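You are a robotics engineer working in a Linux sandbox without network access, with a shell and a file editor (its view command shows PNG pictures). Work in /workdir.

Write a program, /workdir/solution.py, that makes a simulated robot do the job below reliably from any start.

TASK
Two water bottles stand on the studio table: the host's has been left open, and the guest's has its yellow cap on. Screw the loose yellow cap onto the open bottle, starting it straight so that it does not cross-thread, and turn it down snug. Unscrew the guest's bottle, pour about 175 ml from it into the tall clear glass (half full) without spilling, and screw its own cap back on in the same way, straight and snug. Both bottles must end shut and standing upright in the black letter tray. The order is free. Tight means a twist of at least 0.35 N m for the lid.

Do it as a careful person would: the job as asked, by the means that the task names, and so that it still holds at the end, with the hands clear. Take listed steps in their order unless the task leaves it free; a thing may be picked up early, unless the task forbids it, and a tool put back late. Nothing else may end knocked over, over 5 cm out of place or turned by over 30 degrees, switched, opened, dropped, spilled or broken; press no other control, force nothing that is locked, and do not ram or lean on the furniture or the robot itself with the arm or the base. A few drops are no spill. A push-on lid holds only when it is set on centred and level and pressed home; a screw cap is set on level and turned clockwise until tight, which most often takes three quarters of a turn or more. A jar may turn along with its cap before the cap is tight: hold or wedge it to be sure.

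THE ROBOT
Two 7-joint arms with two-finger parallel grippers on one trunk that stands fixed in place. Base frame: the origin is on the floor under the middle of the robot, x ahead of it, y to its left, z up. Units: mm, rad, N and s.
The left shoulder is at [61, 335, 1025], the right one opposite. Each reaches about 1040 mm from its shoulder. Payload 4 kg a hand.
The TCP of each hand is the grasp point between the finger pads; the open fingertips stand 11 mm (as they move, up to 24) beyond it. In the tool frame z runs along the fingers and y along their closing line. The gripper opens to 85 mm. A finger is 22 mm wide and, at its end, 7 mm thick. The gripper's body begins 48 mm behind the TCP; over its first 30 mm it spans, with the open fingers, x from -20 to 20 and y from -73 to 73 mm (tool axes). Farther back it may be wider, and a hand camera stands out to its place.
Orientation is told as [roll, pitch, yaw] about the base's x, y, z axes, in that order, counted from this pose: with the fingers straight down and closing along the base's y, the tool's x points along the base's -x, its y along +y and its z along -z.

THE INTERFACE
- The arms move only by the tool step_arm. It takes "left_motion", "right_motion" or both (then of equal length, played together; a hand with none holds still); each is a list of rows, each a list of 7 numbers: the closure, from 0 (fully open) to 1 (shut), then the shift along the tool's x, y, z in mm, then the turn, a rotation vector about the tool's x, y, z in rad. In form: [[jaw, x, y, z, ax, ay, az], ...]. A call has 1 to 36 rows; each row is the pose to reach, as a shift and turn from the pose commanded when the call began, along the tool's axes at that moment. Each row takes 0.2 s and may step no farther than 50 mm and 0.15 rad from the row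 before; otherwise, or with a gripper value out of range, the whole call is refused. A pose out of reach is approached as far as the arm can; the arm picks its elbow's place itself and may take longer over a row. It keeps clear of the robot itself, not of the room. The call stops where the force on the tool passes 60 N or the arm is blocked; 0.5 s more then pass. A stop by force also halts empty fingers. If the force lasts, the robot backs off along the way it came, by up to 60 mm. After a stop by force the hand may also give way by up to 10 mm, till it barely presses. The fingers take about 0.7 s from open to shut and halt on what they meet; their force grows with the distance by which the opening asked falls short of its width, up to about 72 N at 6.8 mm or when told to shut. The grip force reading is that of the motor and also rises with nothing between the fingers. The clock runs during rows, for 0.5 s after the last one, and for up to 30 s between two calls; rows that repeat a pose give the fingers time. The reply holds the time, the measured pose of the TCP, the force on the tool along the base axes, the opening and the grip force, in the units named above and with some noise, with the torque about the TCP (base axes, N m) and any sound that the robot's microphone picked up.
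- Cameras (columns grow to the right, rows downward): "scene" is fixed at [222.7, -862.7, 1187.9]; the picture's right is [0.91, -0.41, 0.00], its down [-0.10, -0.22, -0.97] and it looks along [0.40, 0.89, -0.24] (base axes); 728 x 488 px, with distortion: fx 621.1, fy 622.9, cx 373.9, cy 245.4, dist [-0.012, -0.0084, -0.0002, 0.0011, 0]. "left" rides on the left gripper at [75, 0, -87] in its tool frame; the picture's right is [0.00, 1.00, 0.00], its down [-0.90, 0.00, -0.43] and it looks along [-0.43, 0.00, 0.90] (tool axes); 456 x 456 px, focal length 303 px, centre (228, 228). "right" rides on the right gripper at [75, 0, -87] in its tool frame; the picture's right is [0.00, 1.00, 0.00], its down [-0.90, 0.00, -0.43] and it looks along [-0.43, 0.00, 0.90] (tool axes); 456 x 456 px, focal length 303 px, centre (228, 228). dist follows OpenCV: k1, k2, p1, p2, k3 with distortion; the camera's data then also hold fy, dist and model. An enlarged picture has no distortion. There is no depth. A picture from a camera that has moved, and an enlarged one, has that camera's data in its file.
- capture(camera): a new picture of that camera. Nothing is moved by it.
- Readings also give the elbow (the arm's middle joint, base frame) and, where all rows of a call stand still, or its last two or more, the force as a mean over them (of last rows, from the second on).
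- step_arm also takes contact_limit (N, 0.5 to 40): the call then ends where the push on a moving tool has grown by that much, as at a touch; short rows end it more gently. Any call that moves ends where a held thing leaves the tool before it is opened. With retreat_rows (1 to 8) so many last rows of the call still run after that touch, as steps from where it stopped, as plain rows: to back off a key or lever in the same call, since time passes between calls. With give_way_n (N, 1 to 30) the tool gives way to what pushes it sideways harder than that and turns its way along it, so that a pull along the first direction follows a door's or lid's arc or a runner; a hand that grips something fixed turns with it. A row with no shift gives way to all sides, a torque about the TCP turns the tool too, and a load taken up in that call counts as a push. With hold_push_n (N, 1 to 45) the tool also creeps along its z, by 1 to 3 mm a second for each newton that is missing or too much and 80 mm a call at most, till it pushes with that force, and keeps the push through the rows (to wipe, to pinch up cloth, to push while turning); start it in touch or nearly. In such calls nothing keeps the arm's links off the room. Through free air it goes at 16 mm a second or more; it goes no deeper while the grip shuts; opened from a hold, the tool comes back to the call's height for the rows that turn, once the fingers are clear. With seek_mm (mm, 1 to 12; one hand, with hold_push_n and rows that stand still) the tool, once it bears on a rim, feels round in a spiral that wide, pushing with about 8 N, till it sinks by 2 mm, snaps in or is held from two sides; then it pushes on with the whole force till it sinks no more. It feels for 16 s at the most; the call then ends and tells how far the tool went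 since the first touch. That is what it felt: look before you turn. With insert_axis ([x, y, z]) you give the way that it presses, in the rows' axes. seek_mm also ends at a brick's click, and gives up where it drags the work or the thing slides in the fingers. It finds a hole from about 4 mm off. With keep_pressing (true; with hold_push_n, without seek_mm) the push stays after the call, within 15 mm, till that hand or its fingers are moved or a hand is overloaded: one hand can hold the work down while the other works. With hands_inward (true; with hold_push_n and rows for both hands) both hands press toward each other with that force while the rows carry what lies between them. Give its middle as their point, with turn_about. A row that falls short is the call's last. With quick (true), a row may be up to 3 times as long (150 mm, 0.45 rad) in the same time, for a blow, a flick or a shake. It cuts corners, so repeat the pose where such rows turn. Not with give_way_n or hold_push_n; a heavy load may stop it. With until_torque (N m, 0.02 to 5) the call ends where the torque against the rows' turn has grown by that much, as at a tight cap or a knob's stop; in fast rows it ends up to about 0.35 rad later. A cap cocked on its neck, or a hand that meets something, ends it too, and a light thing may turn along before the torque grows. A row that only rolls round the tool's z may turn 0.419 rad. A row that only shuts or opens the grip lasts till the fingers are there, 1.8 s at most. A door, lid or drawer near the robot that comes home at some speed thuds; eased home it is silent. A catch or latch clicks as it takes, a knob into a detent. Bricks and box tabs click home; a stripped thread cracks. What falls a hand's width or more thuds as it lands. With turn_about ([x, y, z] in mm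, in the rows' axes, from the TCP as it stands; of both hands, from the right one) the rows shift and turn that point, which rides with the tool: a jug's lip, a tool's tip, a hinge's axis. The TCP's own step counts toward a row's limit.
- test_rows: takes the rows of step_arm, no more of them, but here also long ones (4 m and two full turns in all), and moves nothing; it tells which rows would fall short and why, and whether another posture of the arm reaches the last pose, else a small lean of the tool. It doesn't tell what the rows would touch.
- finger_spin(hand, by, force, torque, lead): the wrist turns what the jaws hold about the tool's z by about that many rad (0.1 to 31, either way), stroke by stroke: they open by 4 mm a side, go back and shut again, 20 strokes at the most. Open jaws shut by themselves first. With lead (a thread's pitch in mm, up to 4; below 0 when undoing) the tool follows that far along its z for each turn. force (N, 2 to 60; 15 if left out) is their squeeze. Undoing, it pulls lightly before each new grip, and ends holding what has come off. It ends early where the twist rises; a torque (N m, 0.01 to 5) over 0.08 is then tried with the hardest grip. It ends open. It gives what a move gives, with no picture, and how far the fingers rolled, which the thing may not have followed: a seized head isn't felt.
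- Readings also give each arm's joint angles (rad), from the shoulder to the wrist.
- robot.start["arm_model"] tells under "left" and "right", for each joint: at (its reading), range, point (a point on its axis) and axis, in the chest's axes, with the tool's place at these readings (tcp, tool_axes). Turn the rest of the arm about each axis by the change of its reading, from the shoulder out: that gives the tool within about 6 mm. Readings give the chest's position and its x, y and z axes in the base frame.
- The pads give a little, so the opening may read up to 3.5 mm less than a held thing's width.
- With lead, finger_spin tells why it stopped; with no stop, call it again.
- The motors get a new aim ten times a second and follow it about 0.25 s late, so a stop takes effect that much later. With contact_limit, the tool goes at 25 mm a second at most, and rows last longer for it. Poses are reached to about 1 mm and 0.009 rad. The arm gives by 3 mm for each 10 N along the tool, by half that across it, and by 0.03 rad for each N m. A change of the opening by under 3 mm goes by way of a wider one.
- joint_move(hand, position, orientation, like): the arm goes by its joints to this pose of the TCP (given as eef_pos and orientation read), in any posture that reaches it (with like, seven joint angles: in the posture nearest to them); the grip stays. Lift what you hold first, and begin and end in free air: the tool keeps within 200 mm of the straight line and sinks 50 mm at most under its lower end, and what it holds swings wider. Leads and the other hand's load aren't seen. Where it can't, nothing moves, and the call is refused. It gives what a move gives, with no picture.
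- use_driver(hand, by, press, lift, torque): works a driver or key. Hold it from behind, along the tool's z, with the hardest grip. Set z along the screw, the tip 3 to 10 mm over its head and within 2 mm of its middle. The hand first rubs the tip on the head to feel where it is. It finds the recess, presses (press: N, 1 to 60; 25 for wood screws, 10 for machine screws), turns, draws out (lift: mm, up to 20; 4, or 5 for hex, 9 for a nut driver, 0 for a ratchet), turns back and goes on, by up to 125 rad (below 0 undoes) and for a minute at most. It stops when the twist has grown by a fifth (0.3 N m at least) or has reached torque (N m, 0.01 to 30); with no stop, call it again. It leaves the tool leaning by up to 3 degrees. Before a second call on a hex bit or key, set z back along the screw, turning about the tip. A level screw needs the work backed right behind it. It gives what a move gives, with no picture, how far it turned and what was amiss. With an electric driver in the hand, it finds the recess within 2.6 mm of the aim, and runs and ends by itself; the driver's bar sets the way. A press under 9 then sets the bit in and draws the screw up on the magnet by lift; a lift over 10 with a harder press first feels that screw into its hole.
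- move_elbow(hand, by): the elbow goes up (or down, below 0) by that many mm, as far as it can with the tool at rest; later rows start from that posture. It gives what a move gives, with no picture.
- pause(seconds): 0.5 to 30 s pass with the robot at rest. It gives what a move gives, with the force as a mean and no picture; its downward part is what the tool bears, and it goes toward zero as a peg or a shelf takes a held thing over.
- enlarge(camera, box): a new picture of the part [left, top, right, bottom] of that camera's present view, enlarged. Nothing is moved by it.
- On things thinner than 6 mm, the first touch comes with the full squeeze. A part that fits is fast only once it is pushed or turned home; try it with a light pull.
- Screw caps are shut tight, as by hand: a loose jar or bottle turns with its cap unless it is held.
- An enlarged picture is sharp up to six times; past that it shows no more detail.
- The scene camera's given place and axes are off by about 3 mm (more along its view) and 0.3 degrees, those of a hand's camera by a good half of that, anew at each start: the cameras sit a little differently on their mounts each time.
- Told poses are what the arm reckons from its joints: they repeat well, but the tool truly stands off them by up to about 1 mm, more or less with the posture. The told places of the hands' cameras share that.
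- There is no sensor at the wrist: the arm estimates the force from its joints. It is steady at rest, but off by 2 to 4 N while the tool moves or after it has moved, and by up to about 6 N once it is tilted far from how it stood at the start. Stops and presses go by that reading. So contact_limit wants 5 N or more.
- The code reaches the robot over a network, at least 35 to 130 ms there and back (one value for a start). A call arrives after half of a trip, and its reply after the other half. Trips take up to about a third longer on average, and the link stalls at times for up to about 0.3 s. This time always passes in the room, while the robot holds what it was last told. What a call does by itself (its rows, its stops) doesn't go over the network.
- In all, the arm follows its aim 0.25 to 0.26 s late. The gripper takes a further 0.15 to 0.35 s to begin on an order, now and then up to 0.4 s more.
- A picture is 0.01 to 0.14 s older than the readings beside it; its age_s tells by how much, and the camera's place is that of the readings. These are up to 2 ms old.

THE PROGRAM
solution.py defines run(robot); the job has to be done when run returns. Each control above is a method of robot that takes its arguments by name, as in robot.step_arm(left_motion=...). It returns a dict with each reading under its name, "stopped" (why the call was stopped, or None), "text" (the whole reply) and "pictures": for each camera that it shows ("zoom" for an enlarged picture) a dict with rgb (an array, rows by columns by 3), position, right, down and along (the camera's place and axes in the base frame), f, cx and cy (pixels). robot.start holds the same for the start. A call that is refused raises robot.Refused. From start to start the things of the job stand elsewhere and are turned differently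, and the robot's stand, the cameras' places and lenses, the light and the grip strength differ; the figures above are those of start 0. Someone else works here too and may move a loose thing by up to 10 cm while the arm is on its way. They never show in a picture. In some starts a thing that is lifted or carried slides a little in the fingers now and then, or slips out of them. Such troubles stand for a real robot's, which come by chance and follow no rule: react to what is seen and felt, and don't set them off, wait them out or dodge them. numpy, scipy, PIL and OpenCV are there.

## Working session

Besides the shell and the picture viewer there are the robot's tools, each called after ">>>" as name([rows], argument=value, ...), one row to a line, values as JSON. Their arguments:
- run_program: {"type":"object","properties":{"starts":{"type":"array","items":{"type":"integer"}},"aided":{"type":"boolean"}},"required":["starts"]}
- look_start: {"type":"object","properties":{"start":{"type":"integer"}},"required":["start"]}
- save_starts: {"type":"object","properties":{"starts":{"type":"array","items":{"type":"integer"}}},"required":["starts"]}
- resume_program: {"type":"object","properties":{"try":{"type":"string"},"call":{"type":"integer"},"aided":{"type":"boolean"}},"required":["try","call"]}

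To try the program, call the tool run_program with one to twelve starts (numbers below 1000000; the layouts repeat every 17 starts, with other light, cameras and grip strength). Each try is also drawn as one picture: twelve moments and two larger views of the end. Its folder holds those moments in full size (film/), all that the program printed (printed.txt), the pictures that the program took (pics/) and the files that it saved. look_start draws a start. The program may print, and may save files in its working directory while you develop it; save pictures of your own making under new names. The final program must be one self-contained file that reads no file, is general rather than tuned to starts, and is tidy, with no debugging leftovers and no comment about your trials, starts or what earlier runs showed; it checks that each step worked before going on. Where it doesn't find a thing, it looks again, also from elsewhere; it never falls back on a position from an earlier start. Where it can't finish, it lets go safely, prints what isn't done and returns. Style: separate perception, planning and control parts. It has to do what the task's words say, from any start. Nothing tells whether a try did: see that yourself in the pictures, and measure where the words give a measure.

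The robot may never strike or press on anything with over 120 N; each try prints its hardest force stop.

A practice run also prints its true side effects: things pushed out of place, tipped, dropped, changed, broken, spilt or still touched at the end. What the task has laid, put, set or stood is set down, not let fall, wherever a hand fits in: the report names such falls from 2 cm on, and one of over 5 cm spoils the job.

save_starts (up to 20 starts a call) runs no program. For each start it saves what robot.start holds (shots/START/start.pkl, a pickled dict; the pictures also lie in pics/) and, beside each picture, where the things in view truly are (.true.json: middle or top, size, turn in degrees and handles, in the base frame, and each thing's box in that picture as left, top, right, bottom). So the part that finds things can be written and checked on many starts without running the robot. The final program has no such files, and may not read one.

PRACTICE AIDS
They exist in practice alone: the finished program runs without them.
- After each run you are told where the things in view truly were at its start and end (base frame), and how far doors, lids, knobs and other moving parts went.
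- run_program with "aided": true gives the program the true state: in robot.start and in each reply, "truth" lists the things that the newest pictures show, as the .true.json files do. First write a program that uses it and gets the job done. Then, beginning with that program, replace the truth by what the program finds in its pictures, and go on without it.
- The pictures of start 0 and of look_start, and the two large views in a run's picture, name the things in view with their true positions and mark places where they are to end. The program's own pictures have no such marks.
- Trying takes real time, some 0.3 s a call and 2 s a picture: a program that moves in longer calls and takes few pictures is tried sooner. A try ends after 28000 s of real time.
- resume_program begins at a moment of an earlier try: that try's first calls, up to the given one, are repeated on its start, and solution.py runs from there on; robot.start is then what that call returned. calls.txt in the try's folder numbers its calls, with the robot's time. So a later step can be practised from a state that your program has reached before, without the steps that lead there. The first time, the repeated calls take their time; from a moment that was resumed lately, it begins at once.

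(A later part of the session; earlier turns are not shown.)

>>> run_program(starts=[3001,3002,3003,3004,3005,3006,3007,3008,3009,3010,3011,3012])

```text
start 3001: the program ran to its end; ended at 490 s after 281 calls; force stops 0; side effects: none; picture: runs/026_start3001/film.png
truly, at the start (base frame, mm): water bottle middle [601.0, -321.0, 856.0], turned -114.0 degrees; letter tray middle [570.0, 0.0, 782.0], turned 0.0 degrees; water bottle middle [573.0, 272.0, 856.0], turned 62.0 degrees; tall glass middle [563.0, 483.0, 825.0], turned 24.0 degrees; lid middle [573.0, 272.0, 960.0], turned 62.0 degrees
truly, at the end (base frame, mm): water bottle middle [591.0, -96.0, 860.0], turned -124.0 degrees; letter tray middle [570.0, 0.0, 782.0], turned 0.0 degrees; water bottle middle [518.0, 55.0, 860.0], turned 63.0 degrees; tall glass middle [563.0, 483.0, 825.0], turned 24.0 degrees
truly, parts that move: dial turns from 0 (shut) to 355 (open) degrees: 0 at the start, 0 to 0 on the way, 0 at the end; host boom swivel turns from 0 (shut) to 40 (open) degrees: -0 at the start, -0 to -0 on the way, -0 at the end; guest fader slides from 0 (shut) to 60 (open) mm: 60 at the start, 60 to 60 on the way, 60 at the end; guest mute button slides from 0 (shut) to 2 (open) mm: -0 at the start, -0 to -0 on the way, -0 at the end; host fader slides from 0 (shut) to 60 (open) mm: 60 at the start, 60 to 60 on the way, 60 at the end; host mute button slides from 0 (shut) to 2 (open) mm: -0 at the start, -0 to -0 on the way, -0 at the end; guest gain knob turns from 0 (shut) to 270 (open) degrees: 135 at the start, 135 to 135 on the way, 135 at the end; guest boom swivel turns from 0 (shut) to 40 (open) degrees: -0 at the start, -0 to -0 on the way, -0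 at the end
The host's cap has slid by 0.9 mm.
The host's cap has slid by 0.7 mm.
The host's bottle is shut: 272 degrees, 0.55 N m.
The glass holds about 178 ml, judged by its water line.
The guest's bottle has slid by 4.1 mm.
The guest's cap has slid by 0.8 mm.
The guest's bottle is shut: 265 degrees, 0.59 N m.
The job is done.

start 3002: the program ran to its end; ended at 477 s after 269 calls; force stops 0; side effects: none; picture: runs/026_start3002/film.png
truly, at the start (base frame, mm): water bottle middle [549.0, -305.0, 856.0], turned -131.0 degrees; letter tray middle [520.0, -50.0, 782.0], turned 0.0 degrees; water bottle middle [516.0, 206.0, 856.0], turned -6.0 degrees; tall glass middle [572.0, 373.0, 825.0], turned -115.0 degrees; lid middle [516.0, 206.0, 960.0], turned -6.0 degrees; guest boom swivel middle [704.0, 121.0, 847.0], turned to -0.0 degrees (shut 0.0, open 40.0); lid middle [450.0, -320.0, 756.0], turned -90.0 degrees
truly, at the end (base frame, mm): water bottle middle [564.0, -151.0, 860.0], turned -131.0 degrees; letter tray middle [520.0, -50.0, 782.0], turned 0.0 degrees; water bottle middle [514.0, 23.0, 860.0], turned -7.0 degrees; tall glass middle [572.0, 373.0, 825.0], turned -115.0 degrees; lid middle [564.0, -151.0, 964.0], turned 166.0 degrees
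truly, parts that move: guest boom swivel turns from 0 (shut) to 40 (open) degrees: -0 at the start, -0 to -0 on the way, -0 at the end; dial turns from 0 (shut) to 355 (open) degrees: 0 at the start, 0 to 0 on the way, 0 at the end; host boom swivel turns from 0 (shut) to 40 (open) degrees: -0 at the start, -0 to -0 on the way, -0 at the end; guest mute button slides from 0 (shut) to 2 (open) mm: -0 at the start, -0 to -0 on the way, -0 at the end; guest gain knob turns from 0 (shut) to 270 (open) degrees: 135 at the start, 135 to 135 on the way, 135 at the end; host boom arm turns from 0 (shut) to 45 (open) degrees: -0 at the start, -0 to -0 on the way, -0 at the end; guest fader slides from 0 (shut) to 60 (open) mm: 60 at the start, 60 to 60 on the way, 60 at the end; guest boom arm turns from 0 (shut) to 45 (open) degrees: -0 at the start, -0 to -0 on the way, -0 at the end
The host's bottle is shut: 272 degrees, 0.60 N m.
The glass holds about 173 ml, judged by its water line.
The guest's bottle is shut: 260 degrees, 0.56 N m.
The job is done.

start 3003: the program ran to its end; ended at 529 s after 285 calls; force stops 0; side effects: none; picture: runs/026_start3003/film.png
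truly, at the start (base frame, mm): water bottle middle [625.0, -310.0, 856.0], turned 73.0 degrees; letter tray middle [570.0, 0.0, 782.0], turned 0.0 degrees; water bottle middle [517.0, 254.0, 856.0], turned -165.0 degrees; tall glass middle [546.0, 535.0, 825.0], turned -112.0 degrees; lid middle [517.0, 254.0, 960.0], turned -165.0 degrees; lid middle [500.0, -270.0, 756.0], turned -90.0 degrees; guest boom swivel middle [754.0, 171.0, 847.0], turned to -0.0 degrees (shut 0.0, open 40.0)
truly, at the end (base frame, mm): water bottle middle [597.0, -98.0, 860.0], turned 99.0 degrees; letter tray middle [570.0, 0.0, 782.0], turned 0.0 degrees; water bottle middle [526.0, 53.0, 860.0], turned -174.0 degrees; tall glass middle [546.0, 535.0, 825.0], turned -112.0 degrees
truly, parts that move: guest boom swivel turns from 0 (shut) to 40 (open) degrees: -0 at the start, -0 to -0 on the way, -0 at the end; dial turns from 0 (shut) to 355 (open) degrees: 0 at the start, 0 to 0 on the way, 0 at the end; host boom swivel turns from 0 (shut) to 40 (open) degrees: -0 at the start, -0 to -0 on the way, -0 at the end; guest fader slides from 0 (shut) to 60 (open) mm: 60 at the start, 60 to 60 on the way, 60 at the end; guest mute button slides from 0 (shut) to 2 (open) mm: -0 at the start, -0 to -0 on the way, -0 at the end; host boom arm turns from 0 (shut) to 45 (open) degrees: -0 at the start, -0 to -0 on the way, -0 at the end; guest gain knob turns from 0 (shut) to 270 (open) degrees: 135 at the start, 135 to 135 on the way, 135 at the end
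The host's cap has slid by 3.9 mm.
The host's bottle is shut: 271 degrees, 0.58 N m.
The glass holds about 181 ml, judged by its water line.
The guest's cap has slid by 2.3 mm.
The guest's bottle is shut: 260 degrees, 0.59 N m.
The job is done.

start 3004: the program ran to its end; ended at 517 s after 283 calls; force stops 0; side effects: none; picture: runs/026_start3004/film.png
truly, at the start (base frame, mm): water bottle middle [605.0, -293.0, 856.0], turned -30.0 degrees; letter tray middle [520.0, 0.0, 782.0], turned 0.0 degrees; water bottle middle [487.0, 261.0, 856.0], turned -134.0 degrees; tall glass middle [517.0, 515.0, 825.0], turned -51.0 degrees; lid middle [487.0, 261.0, 960.0], turned -134.0 degrees; guest boom swivel middle [704.0, 171.0, 847.0], turned to -0.0 degrees (shut 0.0, open 40.0)
truly, at the end (base frame, mm): water bottle middle [566.0, -98.0, 860.0], turned -2.0 degrees; letter tray middle [521.0, 0.0, 782.0], turned 0.0 degrees; water bottle middle [501.0, 52.0, 860.0], turned -133.0 degrees; tall glass middle [517.0, 515.0, 825.0], turned -51.0 degrees
truly, parts that move: guest boom swivel turns from 0 (shut) to 40 (open) degrees: -0 at the start, -0 to -0 on the way, -0 at the end; dial turns from 0 (shut) to 355 (open) degrees: 0 at the start, 0 to 0 on the way, 0 at the end; host boom swivel turns from 0 (shut) to 40 (open) degrees: -0 at the start, -0 to -0 on the way, -0 at the end; host boom arm turns from 0 (shut) to 45 (open) degrees: -0 at the start, -0 to -0 on the way, -0 at the end; guest fader slides from 0 (shut) to 60 (open) mm: 60 at the start, 60 to 60 on the way, 60 at the end; guest mute button slides from 0 (shut) to 2 (open) mm: -0 at the start, -0 to -0 on the way, -0 at the end; guest gain knob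 turns from 0 (shut) to 270 (open) degrees: 135 at the start, 135 to 135 on the way, 135 at the end
The host's bottle is shut: 272 degrees, 0.62 N m.
The glass holds about 179 ml, judged by its water line.
The guest's bottle is shut: 257 degrees, 0.53 N m.
The job is done.

start 3005: the program ran to its end; ended at 505 s after 275 calls; force stops 0; side effects: none; picture: runs/026_start3005/film.png
truly, at the start (base frame, mm): water bottle middle [533.0, -377.0, 856.0], turned 102.0 degrees; letter tray middle [520.0, -100.0, 782.0], turned 0.0 degrees; water bottle middle [612.0, 142.0, 856.0], turned 81.0 degrees; tall glass middle [474.0, 277.0, 825.0], turned 75.0 degrees; lid middle [612.0, 142.0, 960.0], turned 81.0 degrees; lid middle [450.0, -370.0, 756.0], turned -90.0 degrees; guest boom swivel middle [704.0, 71.0, 847.0], turned to -0.0 degrees (shut 0.0, open 40.0); host boom swivel middle [714.0, -287.0, 847.0], turned to -0.0 degrees (shut 0.0, open 40.0)
truly, at the end (base frame, mm): water bottle middle [574.0, -203.0, 860.0], turned 112.0 degrees; letter tray middle [520.0, -100.0, 782.0], turned 0.0 degrees; water bottle middle [517.0, -51.0, 860.0], turned 81.0 degrees; tall glass middle [474.0, 277.0, 825.0], turned 75.0 degrees; lid middle [574.0, -203.0, 964.0], turned -148.0 degrees
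truly, parts that move: guest boom swivel turns from 0 (shut) to 40 (open) degrees: -0 at the start, -0 to -0 on the way, -0 at the end; host boom swivel turns from 0 (shut) to 40 (open) degrees: -0 at the start, -0 to -0 on the way, -0 at the end; dial turns from 0 (shut) to 355 (open) degrees: 0 at the start, 0 to 0 on the way, 0 at the end; guest fader slides from 0 (shut) to 60 (open) mm: 60 at the start, 60 to 60 on the way, 60 at the end; host fader slides from 0 (shut) to 60 (open) mm: 60 at the start, 60 to 60 on the way, 60 at the end; host boom arm turns from 0 (shut) to 45 (open) degrees: -0 at the start, -0 to -0 on the way, -0 at the end; guest mute button slides from 0 (shut) to 2 (open) mm: -0 at the start, -0 to -0 on the way, -0 at the end; guest gain knob turns from 0 (shut) to 270 (open) degrees: 135 at the start, 135 to 135 on the way, 135 at the end
The host's bottle is shut: 271 degrees, 0.73 N m.
The glass holds about 178 ml, judged by its water line.
The guest's bottle has slid by 6.0 mm.
The guest's bottle has slid by 9.4 mm.
The guest's bottle is shut: 264 degrees, 0.55 N m.
The job is done.

start 3006: the program ran to its end; ended at 503 s after 292 calls; force stops 0; side effects: none; picture: runs/026_start3006/film.png
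truly, at the start (base frame, mm): water bottle middle [597.0, -369.0, 856.0], turned -9.0 degrees; letter tray middle [498.0, -112.0, 782.0], turned 13.0 degrees; water bottle middle [506.0, 152.0, 856.0], turned -91.0 degrees; tall glass middle [459.0, 442.0, 825.0], turned 129.0 degrees; lid middle [506.0, 152.0, 960.0], turned -91.0 degrees; guest boom swivel middle [704.0, 71.0, 847.0], turned to -0.0 degrees (shut 0.0, open 40.0); lid middle [450.0, -370.0, 756.0], turned -90.0 degrees; host boom swivel middle [714.0, -287.0, 847.0], turned to -0.0 degrees (shut 0.0, open 40.0)
truly, at the end (base frame, mm): water bottle middle [570.0, -200.0, 860.0], turned -1.0 degrees; letter tray middle [498.0, -112.0, 782.0], turned 13.0 degrees; water bottle middle [463.0, -72.0, 860.0], turned -91.0 degrees; tall glass middle [459.0, 442.0, 825.0], turned 129.0 degrees; lid middle [463.0, -72.0, 964.0], turned -57.0 degrees; lid middle [570.0, -200.0, 964.0], turned -116.0 degrees
truly, parts that move: guest boom swivel turns from 0 (shut) to 40 (open) degrees: -0 at the start, -0 to -0 on the way, -0 at the end; host boom swivel turns from 0 (shut) to 40 (open) degrees: -0 at the start, -0 to -0 on the way, -0 at the end; dial turns from 0 (shut) to 355 (open) degrees: 0 at the start, 0 to 0 on the way, 0 at the end; host boom arm turns from 0 (shut) to 45 (open) degrees: -0 at the start, -0 to -0 on the way, -0 at the end; guest gain knob turns from 0 (shut) to 270 (open) degrees: 135 at the start, 135 to 135 on the way, 135 at the end; host gain knob turns from 0 (shut) to 270 (open) degrees: 135 at the start, 135 to 135 on the way, 135 at the end
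The host's bottle is shut: 272 degrees, 0.64 N m.
The glass holds about 183 ml, judged by its water line.
The guest's bottle is shut: 254 degrees, 0.50 N m.
The job is done.

start 3007: the program ran to its end; ended at 537 s after 316 calls; force stops 0; side effects: none; picture: runs/026_start3007/film.png
truly, at the start (base frame, mm): water bottle middle [637.0, -324.0, 856.0], turned -5.0 degrees; letter tray middle [570.0, -50.0, 782.0], turned 0.0 degrees; water bottle middle [562.0, 214.0, 856.0], turned -103.0 degrees; tall glass middle [573.0, 421.0, 825.0], turned -126.0 degrees; lid middle [562.0, 214.0, 960.0], turned -103.0 degrees; guest boom swivel middle [754.0, 121.0, 847.0], turned to -0.0 degrees (shut 0.0, open 40.0); music fader middle [530.0, -785.0, 788.0], slid to 0.0 (shut 0.0, open 60.0); guest fader middle [590.0, -685.0, 788.0], slid to 60.0 (shut 0.0, open 60.0)
truly, at the end (base frame, mm): water bottle middle [619.0, -150.0, 860.0], turned 4.0 degrees; letter tray middle [570.0, -50.0, 782.0], turned 0.0 degrees; water bottle middle [547.0, -2.0, 860.0], turned -103.0 degrees; tall glass middle [573.0, 421.0, 825.0], turned -126.0 degrees
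truly, parts that move: guest boom swivel turns from 0 (shut) to 40 (open) degrees: -0 at the start, -0 to -0 on the way, -0 at the end; music fader slides from 0 (shut) to 60 (open) mm: 0 at the start, 0 to 0 on the way, 0 at the end; guest fader slides from 0 (shut) to 60 (open) mm: 60 at the start, 60 to 60 on the way, 60 at the end; dial turns from 0 (shut) to 355 (open) degrees: 0 at the start, 0 to 0 on the way, 0 at the end; host boom swivel turns from 0 (shut) to 40 (open) degrees: -0 at the start, -0 to -0 on the way, -0 at the end; host boom arm turns from 0 (shut) to 45 (open) degrees: -0 at the start, -0 to -0 on the way, -0 at the end; guest gain knob turns from 0 (shut) to 270 (open) degrees: 135 at the start, 135 to 135 on the way, 135 at the end; guest mute button slides from 0 (shut) to 2 (open) mm: -0 at the start, -0 to -0 on the way, -0 at the end
The host's bottle is shut: 271 degrees, 0.67 N m.
The guest's bottle has slid by 10.3 mm.
Trouble: the guest's bottle is sliding out of the left hand.
The guest's bottle has slid by 10.2 mm.
Trouble: the guest's bottle is sliding out of the left hand.
The glass holds about 181 ml, judged by its water line.
The guest's cap has slid by 10.4 mm.
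The guest's bottle is shut: 260 degrees, 0.72 N m.
The job is done.

start 3008: the program ran to its end; ended at 579 s after 308 calls; force stops 0; side effects: none; picture: runs/026_start3008/film.png
truly, at the start (base frame, mm): water bottle middle [468.0, -305.0, 856.0], turned 91.0 degrees; letter tray middle [470.0, 0.0, 782.0], turned 0.0 degrees; water bottle middle [534.0, 218.0, 856.0], turned -2.0 degrees; tall glass middle [390.0, 465.0, 825.0], turned 97.0 degrees; lid middle [534.0, 218.0, 960.0], turned -2.0 degrees; host boom swivel middle [664.0, -187.0, 847.0], turned to -0.0 degrees (shut 0.0, open 40.0); guest boom swivel middle [654.0, 171.0, 847.0], turned to -0.0 degrees (shut 0.0, open 40.0); lid middle [400.0, -270.0, 756.0], turned -90.0 degrees; binder clip middle [660.0, -290.0, 758.0], turned -70.0 degrees
truly, at the end (base frame, mm): water bottle middle [521.0, -100.0, 860.0], turned 130.0 degrees; letter tray middle [470.0, 0.0, 782.0], turned 0.0 degrees; water bottle middle [468.0, 51.0, 860.0], turned -2.0 degrees; tall glass middle [390.0, 465.0, 825.0], turned 97.0 degrees; lid middle [521.0, -100.0, 964.0], turned 163.0 degrees
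truly, parts that move: host boom swivel turns from 0 (shut) to 40 (open) degrees: -0 at the start, -0 to -0 on the way, -0 at the end; guest boom swivel turns from 0 (shut) to 40 (open) degrees: -0 at the start, -0 to -0 on the way, -0 at the end; dial turns from 0 (shut) to 355 (open) degrees: 0 at the start, 0 to 0 on the way, 0 at the end; guest mute button slides from 0 (shut) to 2 (open) mm: -0 at the start, -0 to -0 on the way, -0 at the end; guest gain knob turns from 0 (shut) to 270 (open) degrees: 135 at the start, 135 to 135 on the way, 135 at the end; host gain knob turns from 0 (shut) to 270 (open) degrees: 135 at the start, 135 to 135 on the way, 135 at the end; guest fader slides from 0 (shut) to 60 (open) mm: 60 at the start, 60 to 60 on the way, 60 at the end; host fader slides from 0 (shut) to 60 (open) mm: 60 at the start, 60 to 60 on the way, 60 at the end
The host's cap has slid by 3.1 mm.
The host's bottle is shut: 272 degrees, 0.70 N m.
The guest's bottle has slid by 31.5 mm.
Trouble: the guest's bottle is sliding out of the left hand.
The glass holds about 177 ml, judged by its water line.
The guest's cap has slid by 3.9 mm.
The guest's bottle is shut: 261 degrees, 0.74 N m.
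The job is done.

start 3009: the program ran to its end; ended at 494 s after 272 calls; force stops 0; side effects: none; picture: runs/026_start3009/film.png
truly, at the start (base frame, mm): water bottle middle [648.0, -359.0, 856.0], turned 138.0 degrees; letter tray middle [570.0, -50.0, 782.0], turned 0.0 degrees; water bottle middle [537.0, 204.0, 856.0], turned -65.0 degrees; tall glass middle [626.0, 311.0, 825.0], turned 60.0 degrees; lid middle [537.0, 204.0, 960.0], turned -65.0 degrees
truly, at the end (base frame, mm): water bottle middle [619.0, -150.0, 860.0], turned 149.0 degrees; letter tray middle [570.0, -50.0, 782.0], turned 0.0 degrees; water bottle middle [542.0, 0.0, 860.0], turned -65.0 degrees; tall glass middle [626.0, 311.0, 825.0], turned 60.0 degrees
truly, parts that move: guest boom swivel turns from 0 (shut) to 40 (open) degrees: -0 at the start, -0 to -0 on the way, -0 at the end; dial turns from 0 (shut) to 355 (open) degrees: 0 at the start, 0 to 0 on the way, 0 at the end; host boom swivel turns from 0 (shut) to 40 (open) degrees: -0 at the start, -0 to -0 on the way, -0 at the end; host boom arm turns from 0 (shut) to 45 (open) degrees: -0 at the start, -0 to -0 on the way, -0 at the end; guest gain knob turns from 0 (shut) to 270 (open) degrees: 135 at the start, 135 to 135 on the way, 135 at the end
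The host's bottle is shut: 271 degrees, 0.79 N m.
The glass holds about 175 ml, judged by its water line.
The guest's cap has slid by 1.0 mm.
The guest's bottle is shut: 261 degrees, 0.56 N m.
The job is done.

start 3010: the program ran to its end; ended at 488 s after 277 calls; force stops 0; side effects: none; picture: runs/026_start3010/film.png
truly, at the start (base frame, mm): water bottle middle [633.0, -353.0, 856.0], turned 131.0 degrees; letter tray middle [570.0, -50.0, 782.0], turned 0.0 degrees; water bottle middle [510.0, 241.0, 856.0], turned 0.0 degrees; tall glass middle [585.0, 425.0, 825.0], turned 38.0 degrees; lid middle [510.0, 241.0, 960.0], turned 0.0 degrees
truly, at the end (base frame, mm): water bottle middle [633.0, -158.0, 860.0], turned 140.0 degrees; letter tray middle [570.0, -51.0, 782.0], turned 0.0 degrees; water bottle middle [536.0, 15.0, 860.0], turned 4.0 degrees; tall glass middle [585.0, 425.0, 825.0], turned 38.0 degrees
truly, parts that move: dial turns from 0 (shut) to 355 (open) degrees: 0 at the start, 0 to 0 on the way, 0 at the end; host boom swivel turns from 0 (shut) to 40 (open) degrees: -0 at the start, -0 to -0 on the way, -0 at the end; host boom arm turns from 0 (shut) to 45 (open) degrees: -0 at the start, -0 to -0 on the way, -0 at the end; guest gain knob turns from 0 (shut) to 270 (open) degrees: 135 at the start, 135 to 135 on the way, 135 at the end; guest mute button slides from 0 (shut) to 2 (open) mm: -0 at the start, -0 to -0 on the way, -0 at the end; host gain knob turns from 0 (shut) to 270 (open) degrees: 135 at the start, 135 to 135 on the way, 135 at the end; guest boom swivel turns from 0 (shut) to 40 (open) degrees: -0 at the start, -0 to -0 on the way, -0 at the end
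The host's bottle has slid by 10.2 mm.
The host's cap has slid by 0.7 mm.
The host's bottle is shut: 272 degrees, 0.57 N m.
The glass holds about 174 ml, judged by its water line.
The guest's bottle has slid by 10.3 mm.
The guest's bottle has slid by 4.6 mm.
The guest's cap has slid by 0.7 mm.
The guest's bottle is shut: 262 degrees, 0.59 N m.
The job is done.

start 3011: the program ran to its end; ended at 546 s after 315 calls; force stops 0; side effects: none; picture: runs/026_start3011/film.png
truly, at the start (base frame, mm): water bottle middle [580.0, -311.0, 856.0], turned 90.0 degrees; letter tray middle [520.0, 0.0, 782.0], turned 0.0 degrees; water bottle middle [630.0, 230.0, 856.0], turned -129.0 degrees; tall glass middle [626.0, 401.0, 825.0], turned 6.0 degrees; lid middle [630.0, 230.0, 960.0], turned -129.0 degrees; guest boom swivel middle [704.0, 171.0, 847.0], turned to -0.0 degrees (shut 0.0, open 40.0); lid middle [450.0, -270.0, 756.0], turned -90.0 degrees; host boom swivel middle [714.0, -187.0, 847.0], turned to -0.0 degrees (shut 0.0, open 40.0)
truly, at the end (base frame, mm): water bottle middle [570.0, -102.0, 860.0], turned 75.0 degrees; letter tray middle [520.0, 0.0, 782.0], turned 0.0 degrees; water bottle middle [493.0, 47.0, 860.0], turned -123.0 degrees; tall glass middle [626.0, 401.0, 825.0], turned 6.0 degrees
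truly, parts that move: guest boom swivel turns from 0 (shut) to 40 (open) degrees: -0 at the start, -0 to -0 on the way, -0 at the end; host boom swivel turns from 0 (shut) to 40 (open) degrees: -0 at the start, -0 to -0 on the way, -0 at the end; dial turns from 0 (shut) to 355 (open) degrees: 0 at the start, 0 to 0 on the way, 0 at the end; guest fader slides from 0 (shut) to 60 (open) mm: 60 at the start, 60 to 60 on the way, 60 at the end; guest gain knob turns from 0 (shut) to 270 (open) degrees: 135 at the start, 135 to 135 on the way, 135 at the end; host boom arm turns from 0 (shut) to 45 (open) degrees: -0 at the start, -0 to -0 on the way, -0 at the end; host gain knob turns from 0 (shut) to 270 (open) degrees: 135 at the start, 135 to 135 on the way, 135 at the end; guest mute button slides from 0 (shut) to 2 (open) mm: -0 at the start, -0 to -0 on the way, -0 at the end
The host's bottle is shut: 273 degrees, 0.73 N m.
The guest's bottle has slid by 165.6 mm.
Trouble: the guest's bottle is sliding out of the left hand.
The guest's bottle is 26 mm from where it was.
The glass holds about 177 ml, judged by its water line.
The guest's cap has slid by 2.1 mm.
The guest's bottle is shut: 262 degrees, 0.60 N m.
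The job is done.

start 3012: the program ran to its end; ended at 492 s after 281 calls; force stops 0; side effects: none; picture: runs/026_start3012/film.png
truly, at the start (base frame, mm): water bottle middle [584.0, -368.0, 856.0], turned 15.0 degrees; letter tray middle [570.0, -50.0, 782.0], turned 0.0 degrees; water bottle middle [657.0, 201.0, 856.0], turned 175.0 degrees; tall glass middle [452.0, 237.0, 825.0], turned -3.0 degrees; lid middle [657.0, 201.0, 960.0], turned 175.0 degrees; lid middle [500.0, -320.0, 756.0], turned -90.0 degrees; guest boom swivel middle [754.0, 121.0, 847.0], turned to -0.0 degrees (shut 0.0, open 40.0)
truly, at the end (base frame, mm): water bottle middle [617.0, -147.0, 860.0], turned 34.0 degrees; letter tray middle [570.0, -50.0, 782.0], turned 0.0 degrees; water bottle middle [571.0, -2.0, 860.0], turned 178.0 degrees; tall glass middle [452.0, 237.0, 825.0], turned -3.0 degrees
truly, parts that move: guest boom swivel turns from 0 (shut) to 40 (open) degrees: -0 at the start, -0 to -0 on the way, -0 at the end; host boom swivel turns from 0 (shut) to 40 (open) degrees: -0 at the start, -0 to -0 on the way, -0 at the end; guest mute button slides from 0 (shut) to 2 (open) mm: -0 at the start, -0 to -0 on the way, -0 at the end; guest gain knob turns from 0 (shut) to 270 (open) degrees: 135 at the start, 135 to 135 on the way, 135 at the end; host mute button slides from 0 (shut) to 2 (open) mm: -0 at the start, -0 to -0 on the way, -0 at the end; host gain knob turns from 0 (shut) to 270 (open) degrees: 135 at the start, 135 to 135 on the way, 135 at the end; guest fader slides from 0 (shut) to 60 (open) mm: 60 at the start, 60 to 60 on the way, 60 at the end; host fader slides from 0 (shut) to 60 (open) mm: 60 at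 the start, 60 to 60 on the way, 60 at the end
The host's bottle is shut: 272 degrees, 0.65 N m.
The glass holds about 181 ml, judged by its water line.
The guest's bottle is shut: 257 degrees, 0.62 N m.
The job is done.
```

```bash
cd /workdir/dev; cat verify.py; python3 verify.py $(cd ../runs; ls -d 026_*)
```

```text
import sys,glob,json,re,numpy as np,cv2,pics
def truth(layout):
    for f in glob.glob(f'/workdir/shots/{layout}/pics/*.true.json'):
        d=json.load(open(f))
        for t in (d if isinstance(d,list) else d.get('things',d)):
            if t['name']=='tall glass': return np.array(t['centre'])
def proj(p,P):
    l=(P-np.array(p['position']))@np.array([p['right'],p['down'],p['along']]).T
    return np.array([p['cx'],p['cy']])-0.5+p['f']*l[...,:2]/l[...,2:], l[...,2]
G=[];C=[]
for run in sys.argv[1:]:
    s=int(run.split('start')[1]); g=truth(s%17); foot=np.array([g[0],g[1],750.])
    fs=sorted(glob.glob(f'/workdir/runs/{run}/pics/*_zoom.png'),key=lambda f:int(f.split('/')[-1].split('_')[0]))
    last=None
    for f in fs:
        p=json.load(open(f[:-4]+'.json')); p=p.get('camera',p)
        p=pics.load(f); px,d=proj(p,g)
        h,w=p['rgb'].shape[:2]
        if d>0 and np.abs(px-[w/2,h/2]).max()<0.15*w and 150<w*d/p['f']<330 and p['position'][1]<g[1]-200: last=p
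    p=last; im=np.ascontiguousarray(p['rgb']).astype(np.uint8)
    a0=np.arctan2(*(np.array(p['position'])-foot)[1::-1])
    for ml,col in ((150,(255,80,80)),(175,(0,255,0)),(200,(255,80,80))):
        z=13+ml*1e3/(np.pi*29.3**2)
        for lo,hi in ((-0.15,0.15),):
            a=a0+np.linspace(lo,hi,8); P=foot+np.column_stack([29.3*np.cos(a),29.3*np.sin(a),np.full(8,z)])
            cv2.polylines(im,[np.round(proj(p,P)[0]).astype(np.int32)],False,col,1)
    a=np.linspace(0,6.3,24); P=foot+np.column_stack([31.5*np.cos(a),31.5*np.sin(a),np.full(24,150)])
    for q in proj(p,P)[0]: cv2.circle(im,tuple(np.round(q).astype(int)),1,(255,255,0),-1)
    h,w=im.shape[:2]; im=cv2.resize(im[:,int(w*.2):int(w*.8)],(264,440),interpolation=cv2.INTER_AREA)
    ml=re.search(r'about (\d+)',open(f'/workdir/runs/{run}/printed.txt').read())
    cv2.putText(im,f'{s} {ml and ml.group(1)}',(3,14),0,0.5,(0,255,0),1); G.append(im)
    C.append(np.vstack([cv2.resize(cv2.imread(f)[...,::-1],(220,220),interpolation=cv2.INTER_AREA) for f in fs[-2:]]))
def grid(L,n,name):
    while len(L)%n: L.append(L[0]*0)
    cv2.imwrite(name,np.vstack([np.hstack(L[i:i+n]) for i in range(0,len(L),n)])[...,::-1])
grid(G,6,'/tmp/g.png'); grid(C,6,'/tmp/c.png')
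```

View /tmp/g.png

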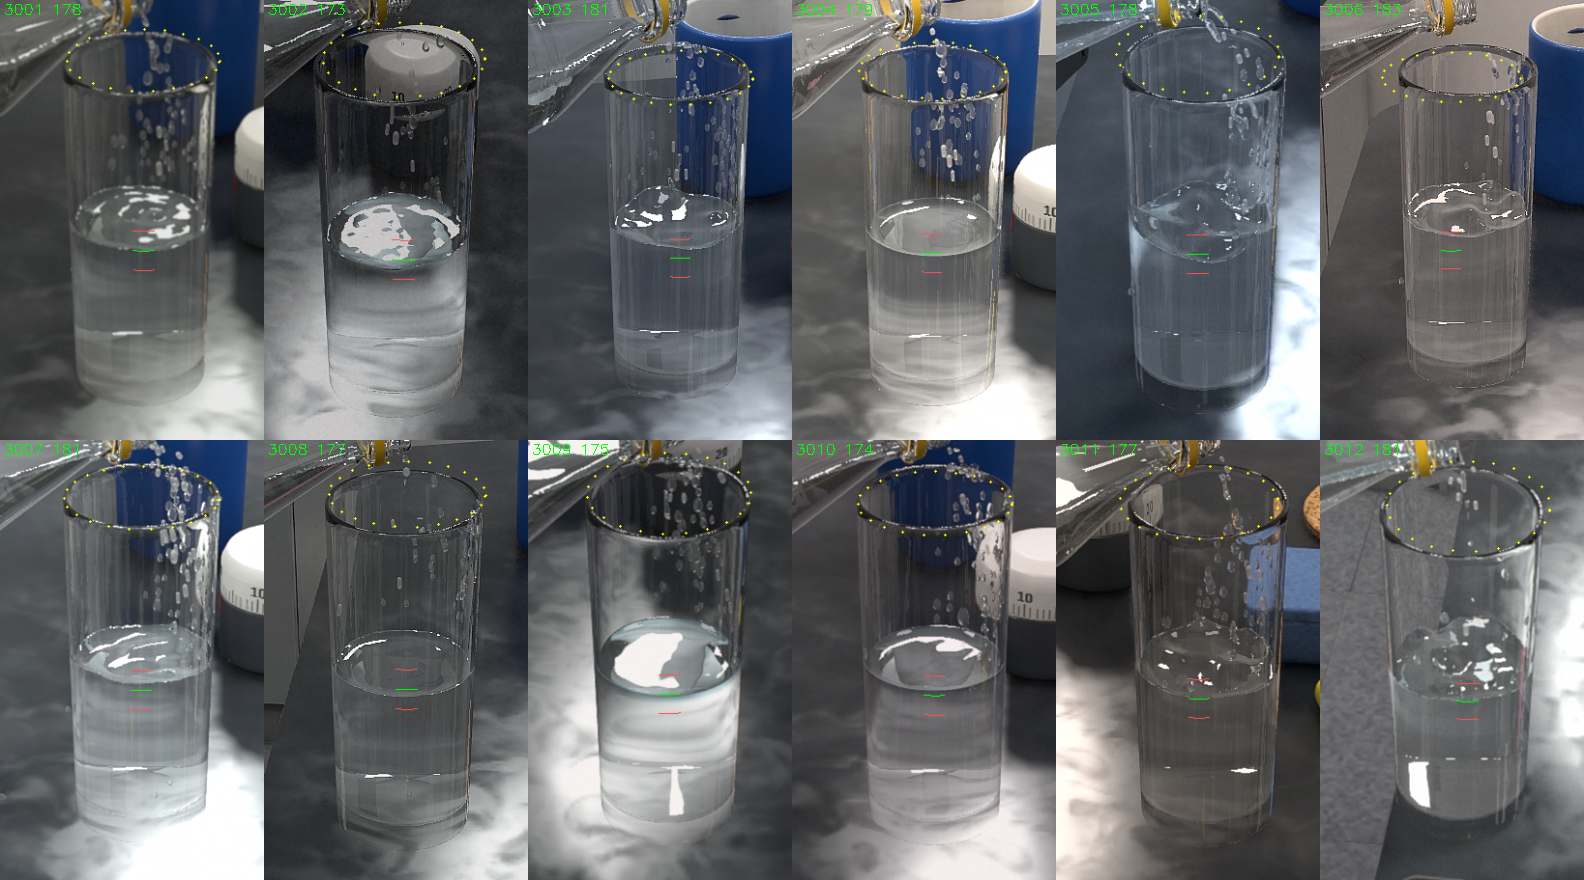

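View /tmp/c.png

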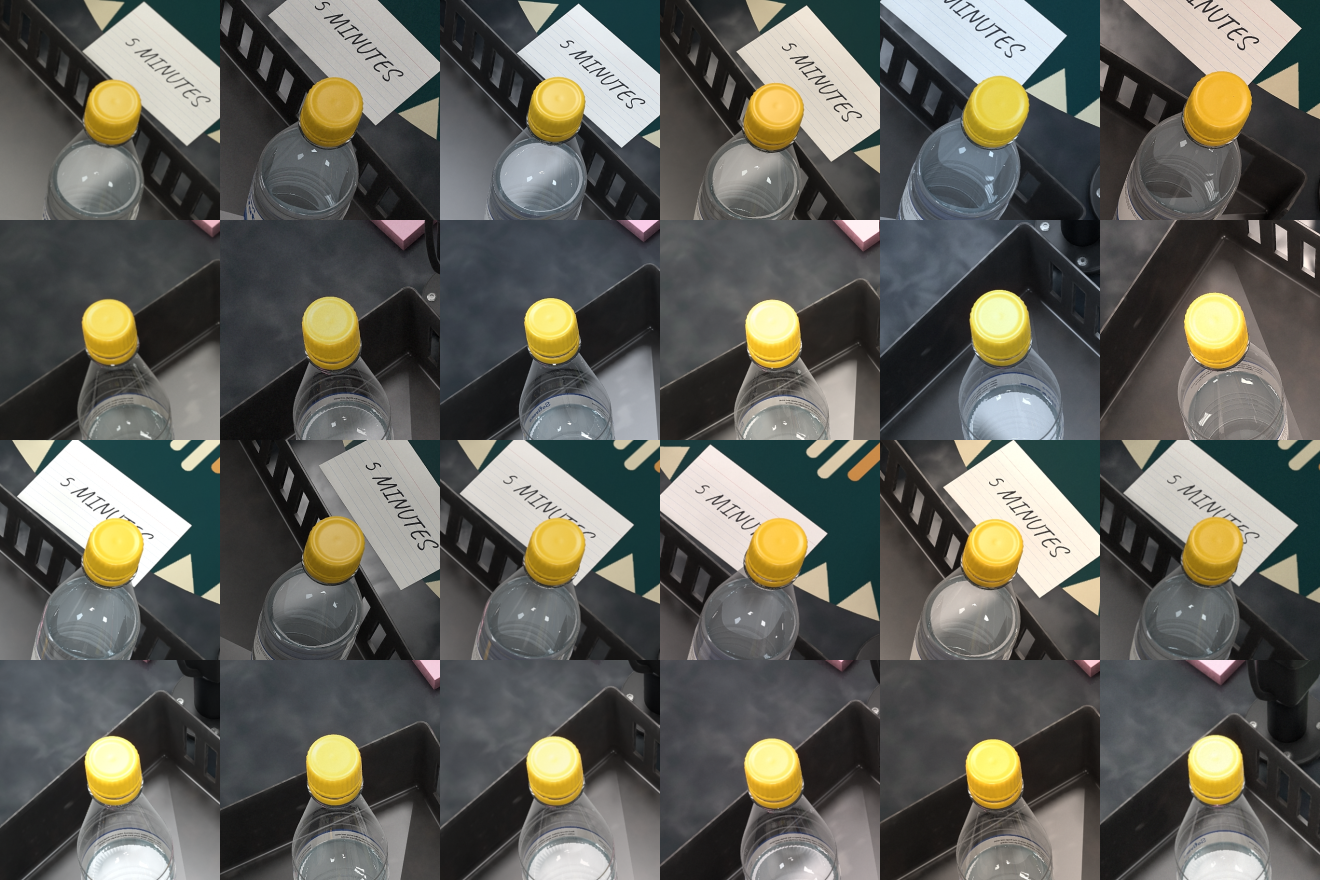

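```bash
cd /workdir; md5sum solution.py old/solution_026.py; wc -l solution.py; ls runs | tail -20; cat runs/026_start3011/printed.txt; echo ----; cat runs/026_start3007/printed.txt; echo ----; cat runs/026_start3008/printed.txt; echo ---; cat runs/026_start3010/printed.txt
```

```text
2c24113eda23338e90fca541ba0e88ad  solution.py
2c24113eda23338e90fca541ba0e88ad  old/solution_026.py
1885 solution.py
025_start303
025_start305
025_start306
025_start309
025_start312
025_start313
025_start314
025_start315
026_start3001
026_start3002
026_start3003
026_start3004
026_start3005
026_start3006
026_start3007
026_start3008
026_start3009
026_start3010
026_start3011
026_start3012
The host's bottle is shut: 273 degrees, 0.73 N m.
The guest's bottle has slid by 165.6 mm.
Trouble: the guest's bottle is sliding out of the left hand.
The guest's bottle is 26 mm from where it was.
The glass holds about 177 ml, judged by its water line.
The guest's cap has slid by 2.1 mm.
The guest's bottle is shut: 262 degrees, 0.60 N m.
The job is done.
----
The host's bottle is shut: 271 degrees, 0.67 N m.
The guest's bottle has slid by 10.3 mm.
Trouble: the guest's bottle is sliding out of the left hand.
The guest's bottle has slid by 10.2 mm.
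Trouble: the guest's bottle is sliding out of the left hand.
The glass holds about 181 ml, judged by its water line.
The guest's cap has slid by 10.4 mm.
The guest's bottle is shut: 260 degrees, 0.72 N m.
The job is done.
----
The host's cap has slid by 3.1 mm.
The host's bottle is shut: 272 degrees, 0.70 N m.
The guest's bottle has slid by 31.5 mm.
Trouble: the guest's bottle is sliding out of the left hand.
The glass holds about 177 ml, judged by its water line.
The guest's cap has slid by 3.9 mm.
The guest's bottle is shut: 261 degrees, 0.74 N m.
The job is done.
---
The host's bottle has slid by 10.2 mm.
The host's cap has slid by 0.7 mm.
The host's bottle is shut: 272 degrees, 0.57 N m.
The glass holds about 174 ml, judged by its water line.
The guest's bottle has slid by 10.3 mm.
The guest's bottle has slid by 4.6 mm.
The guest's cap has slid by 0.7 mm.
The guest's bottle is shut: 262 degrees, 0.59 N m.
The job is done.
```

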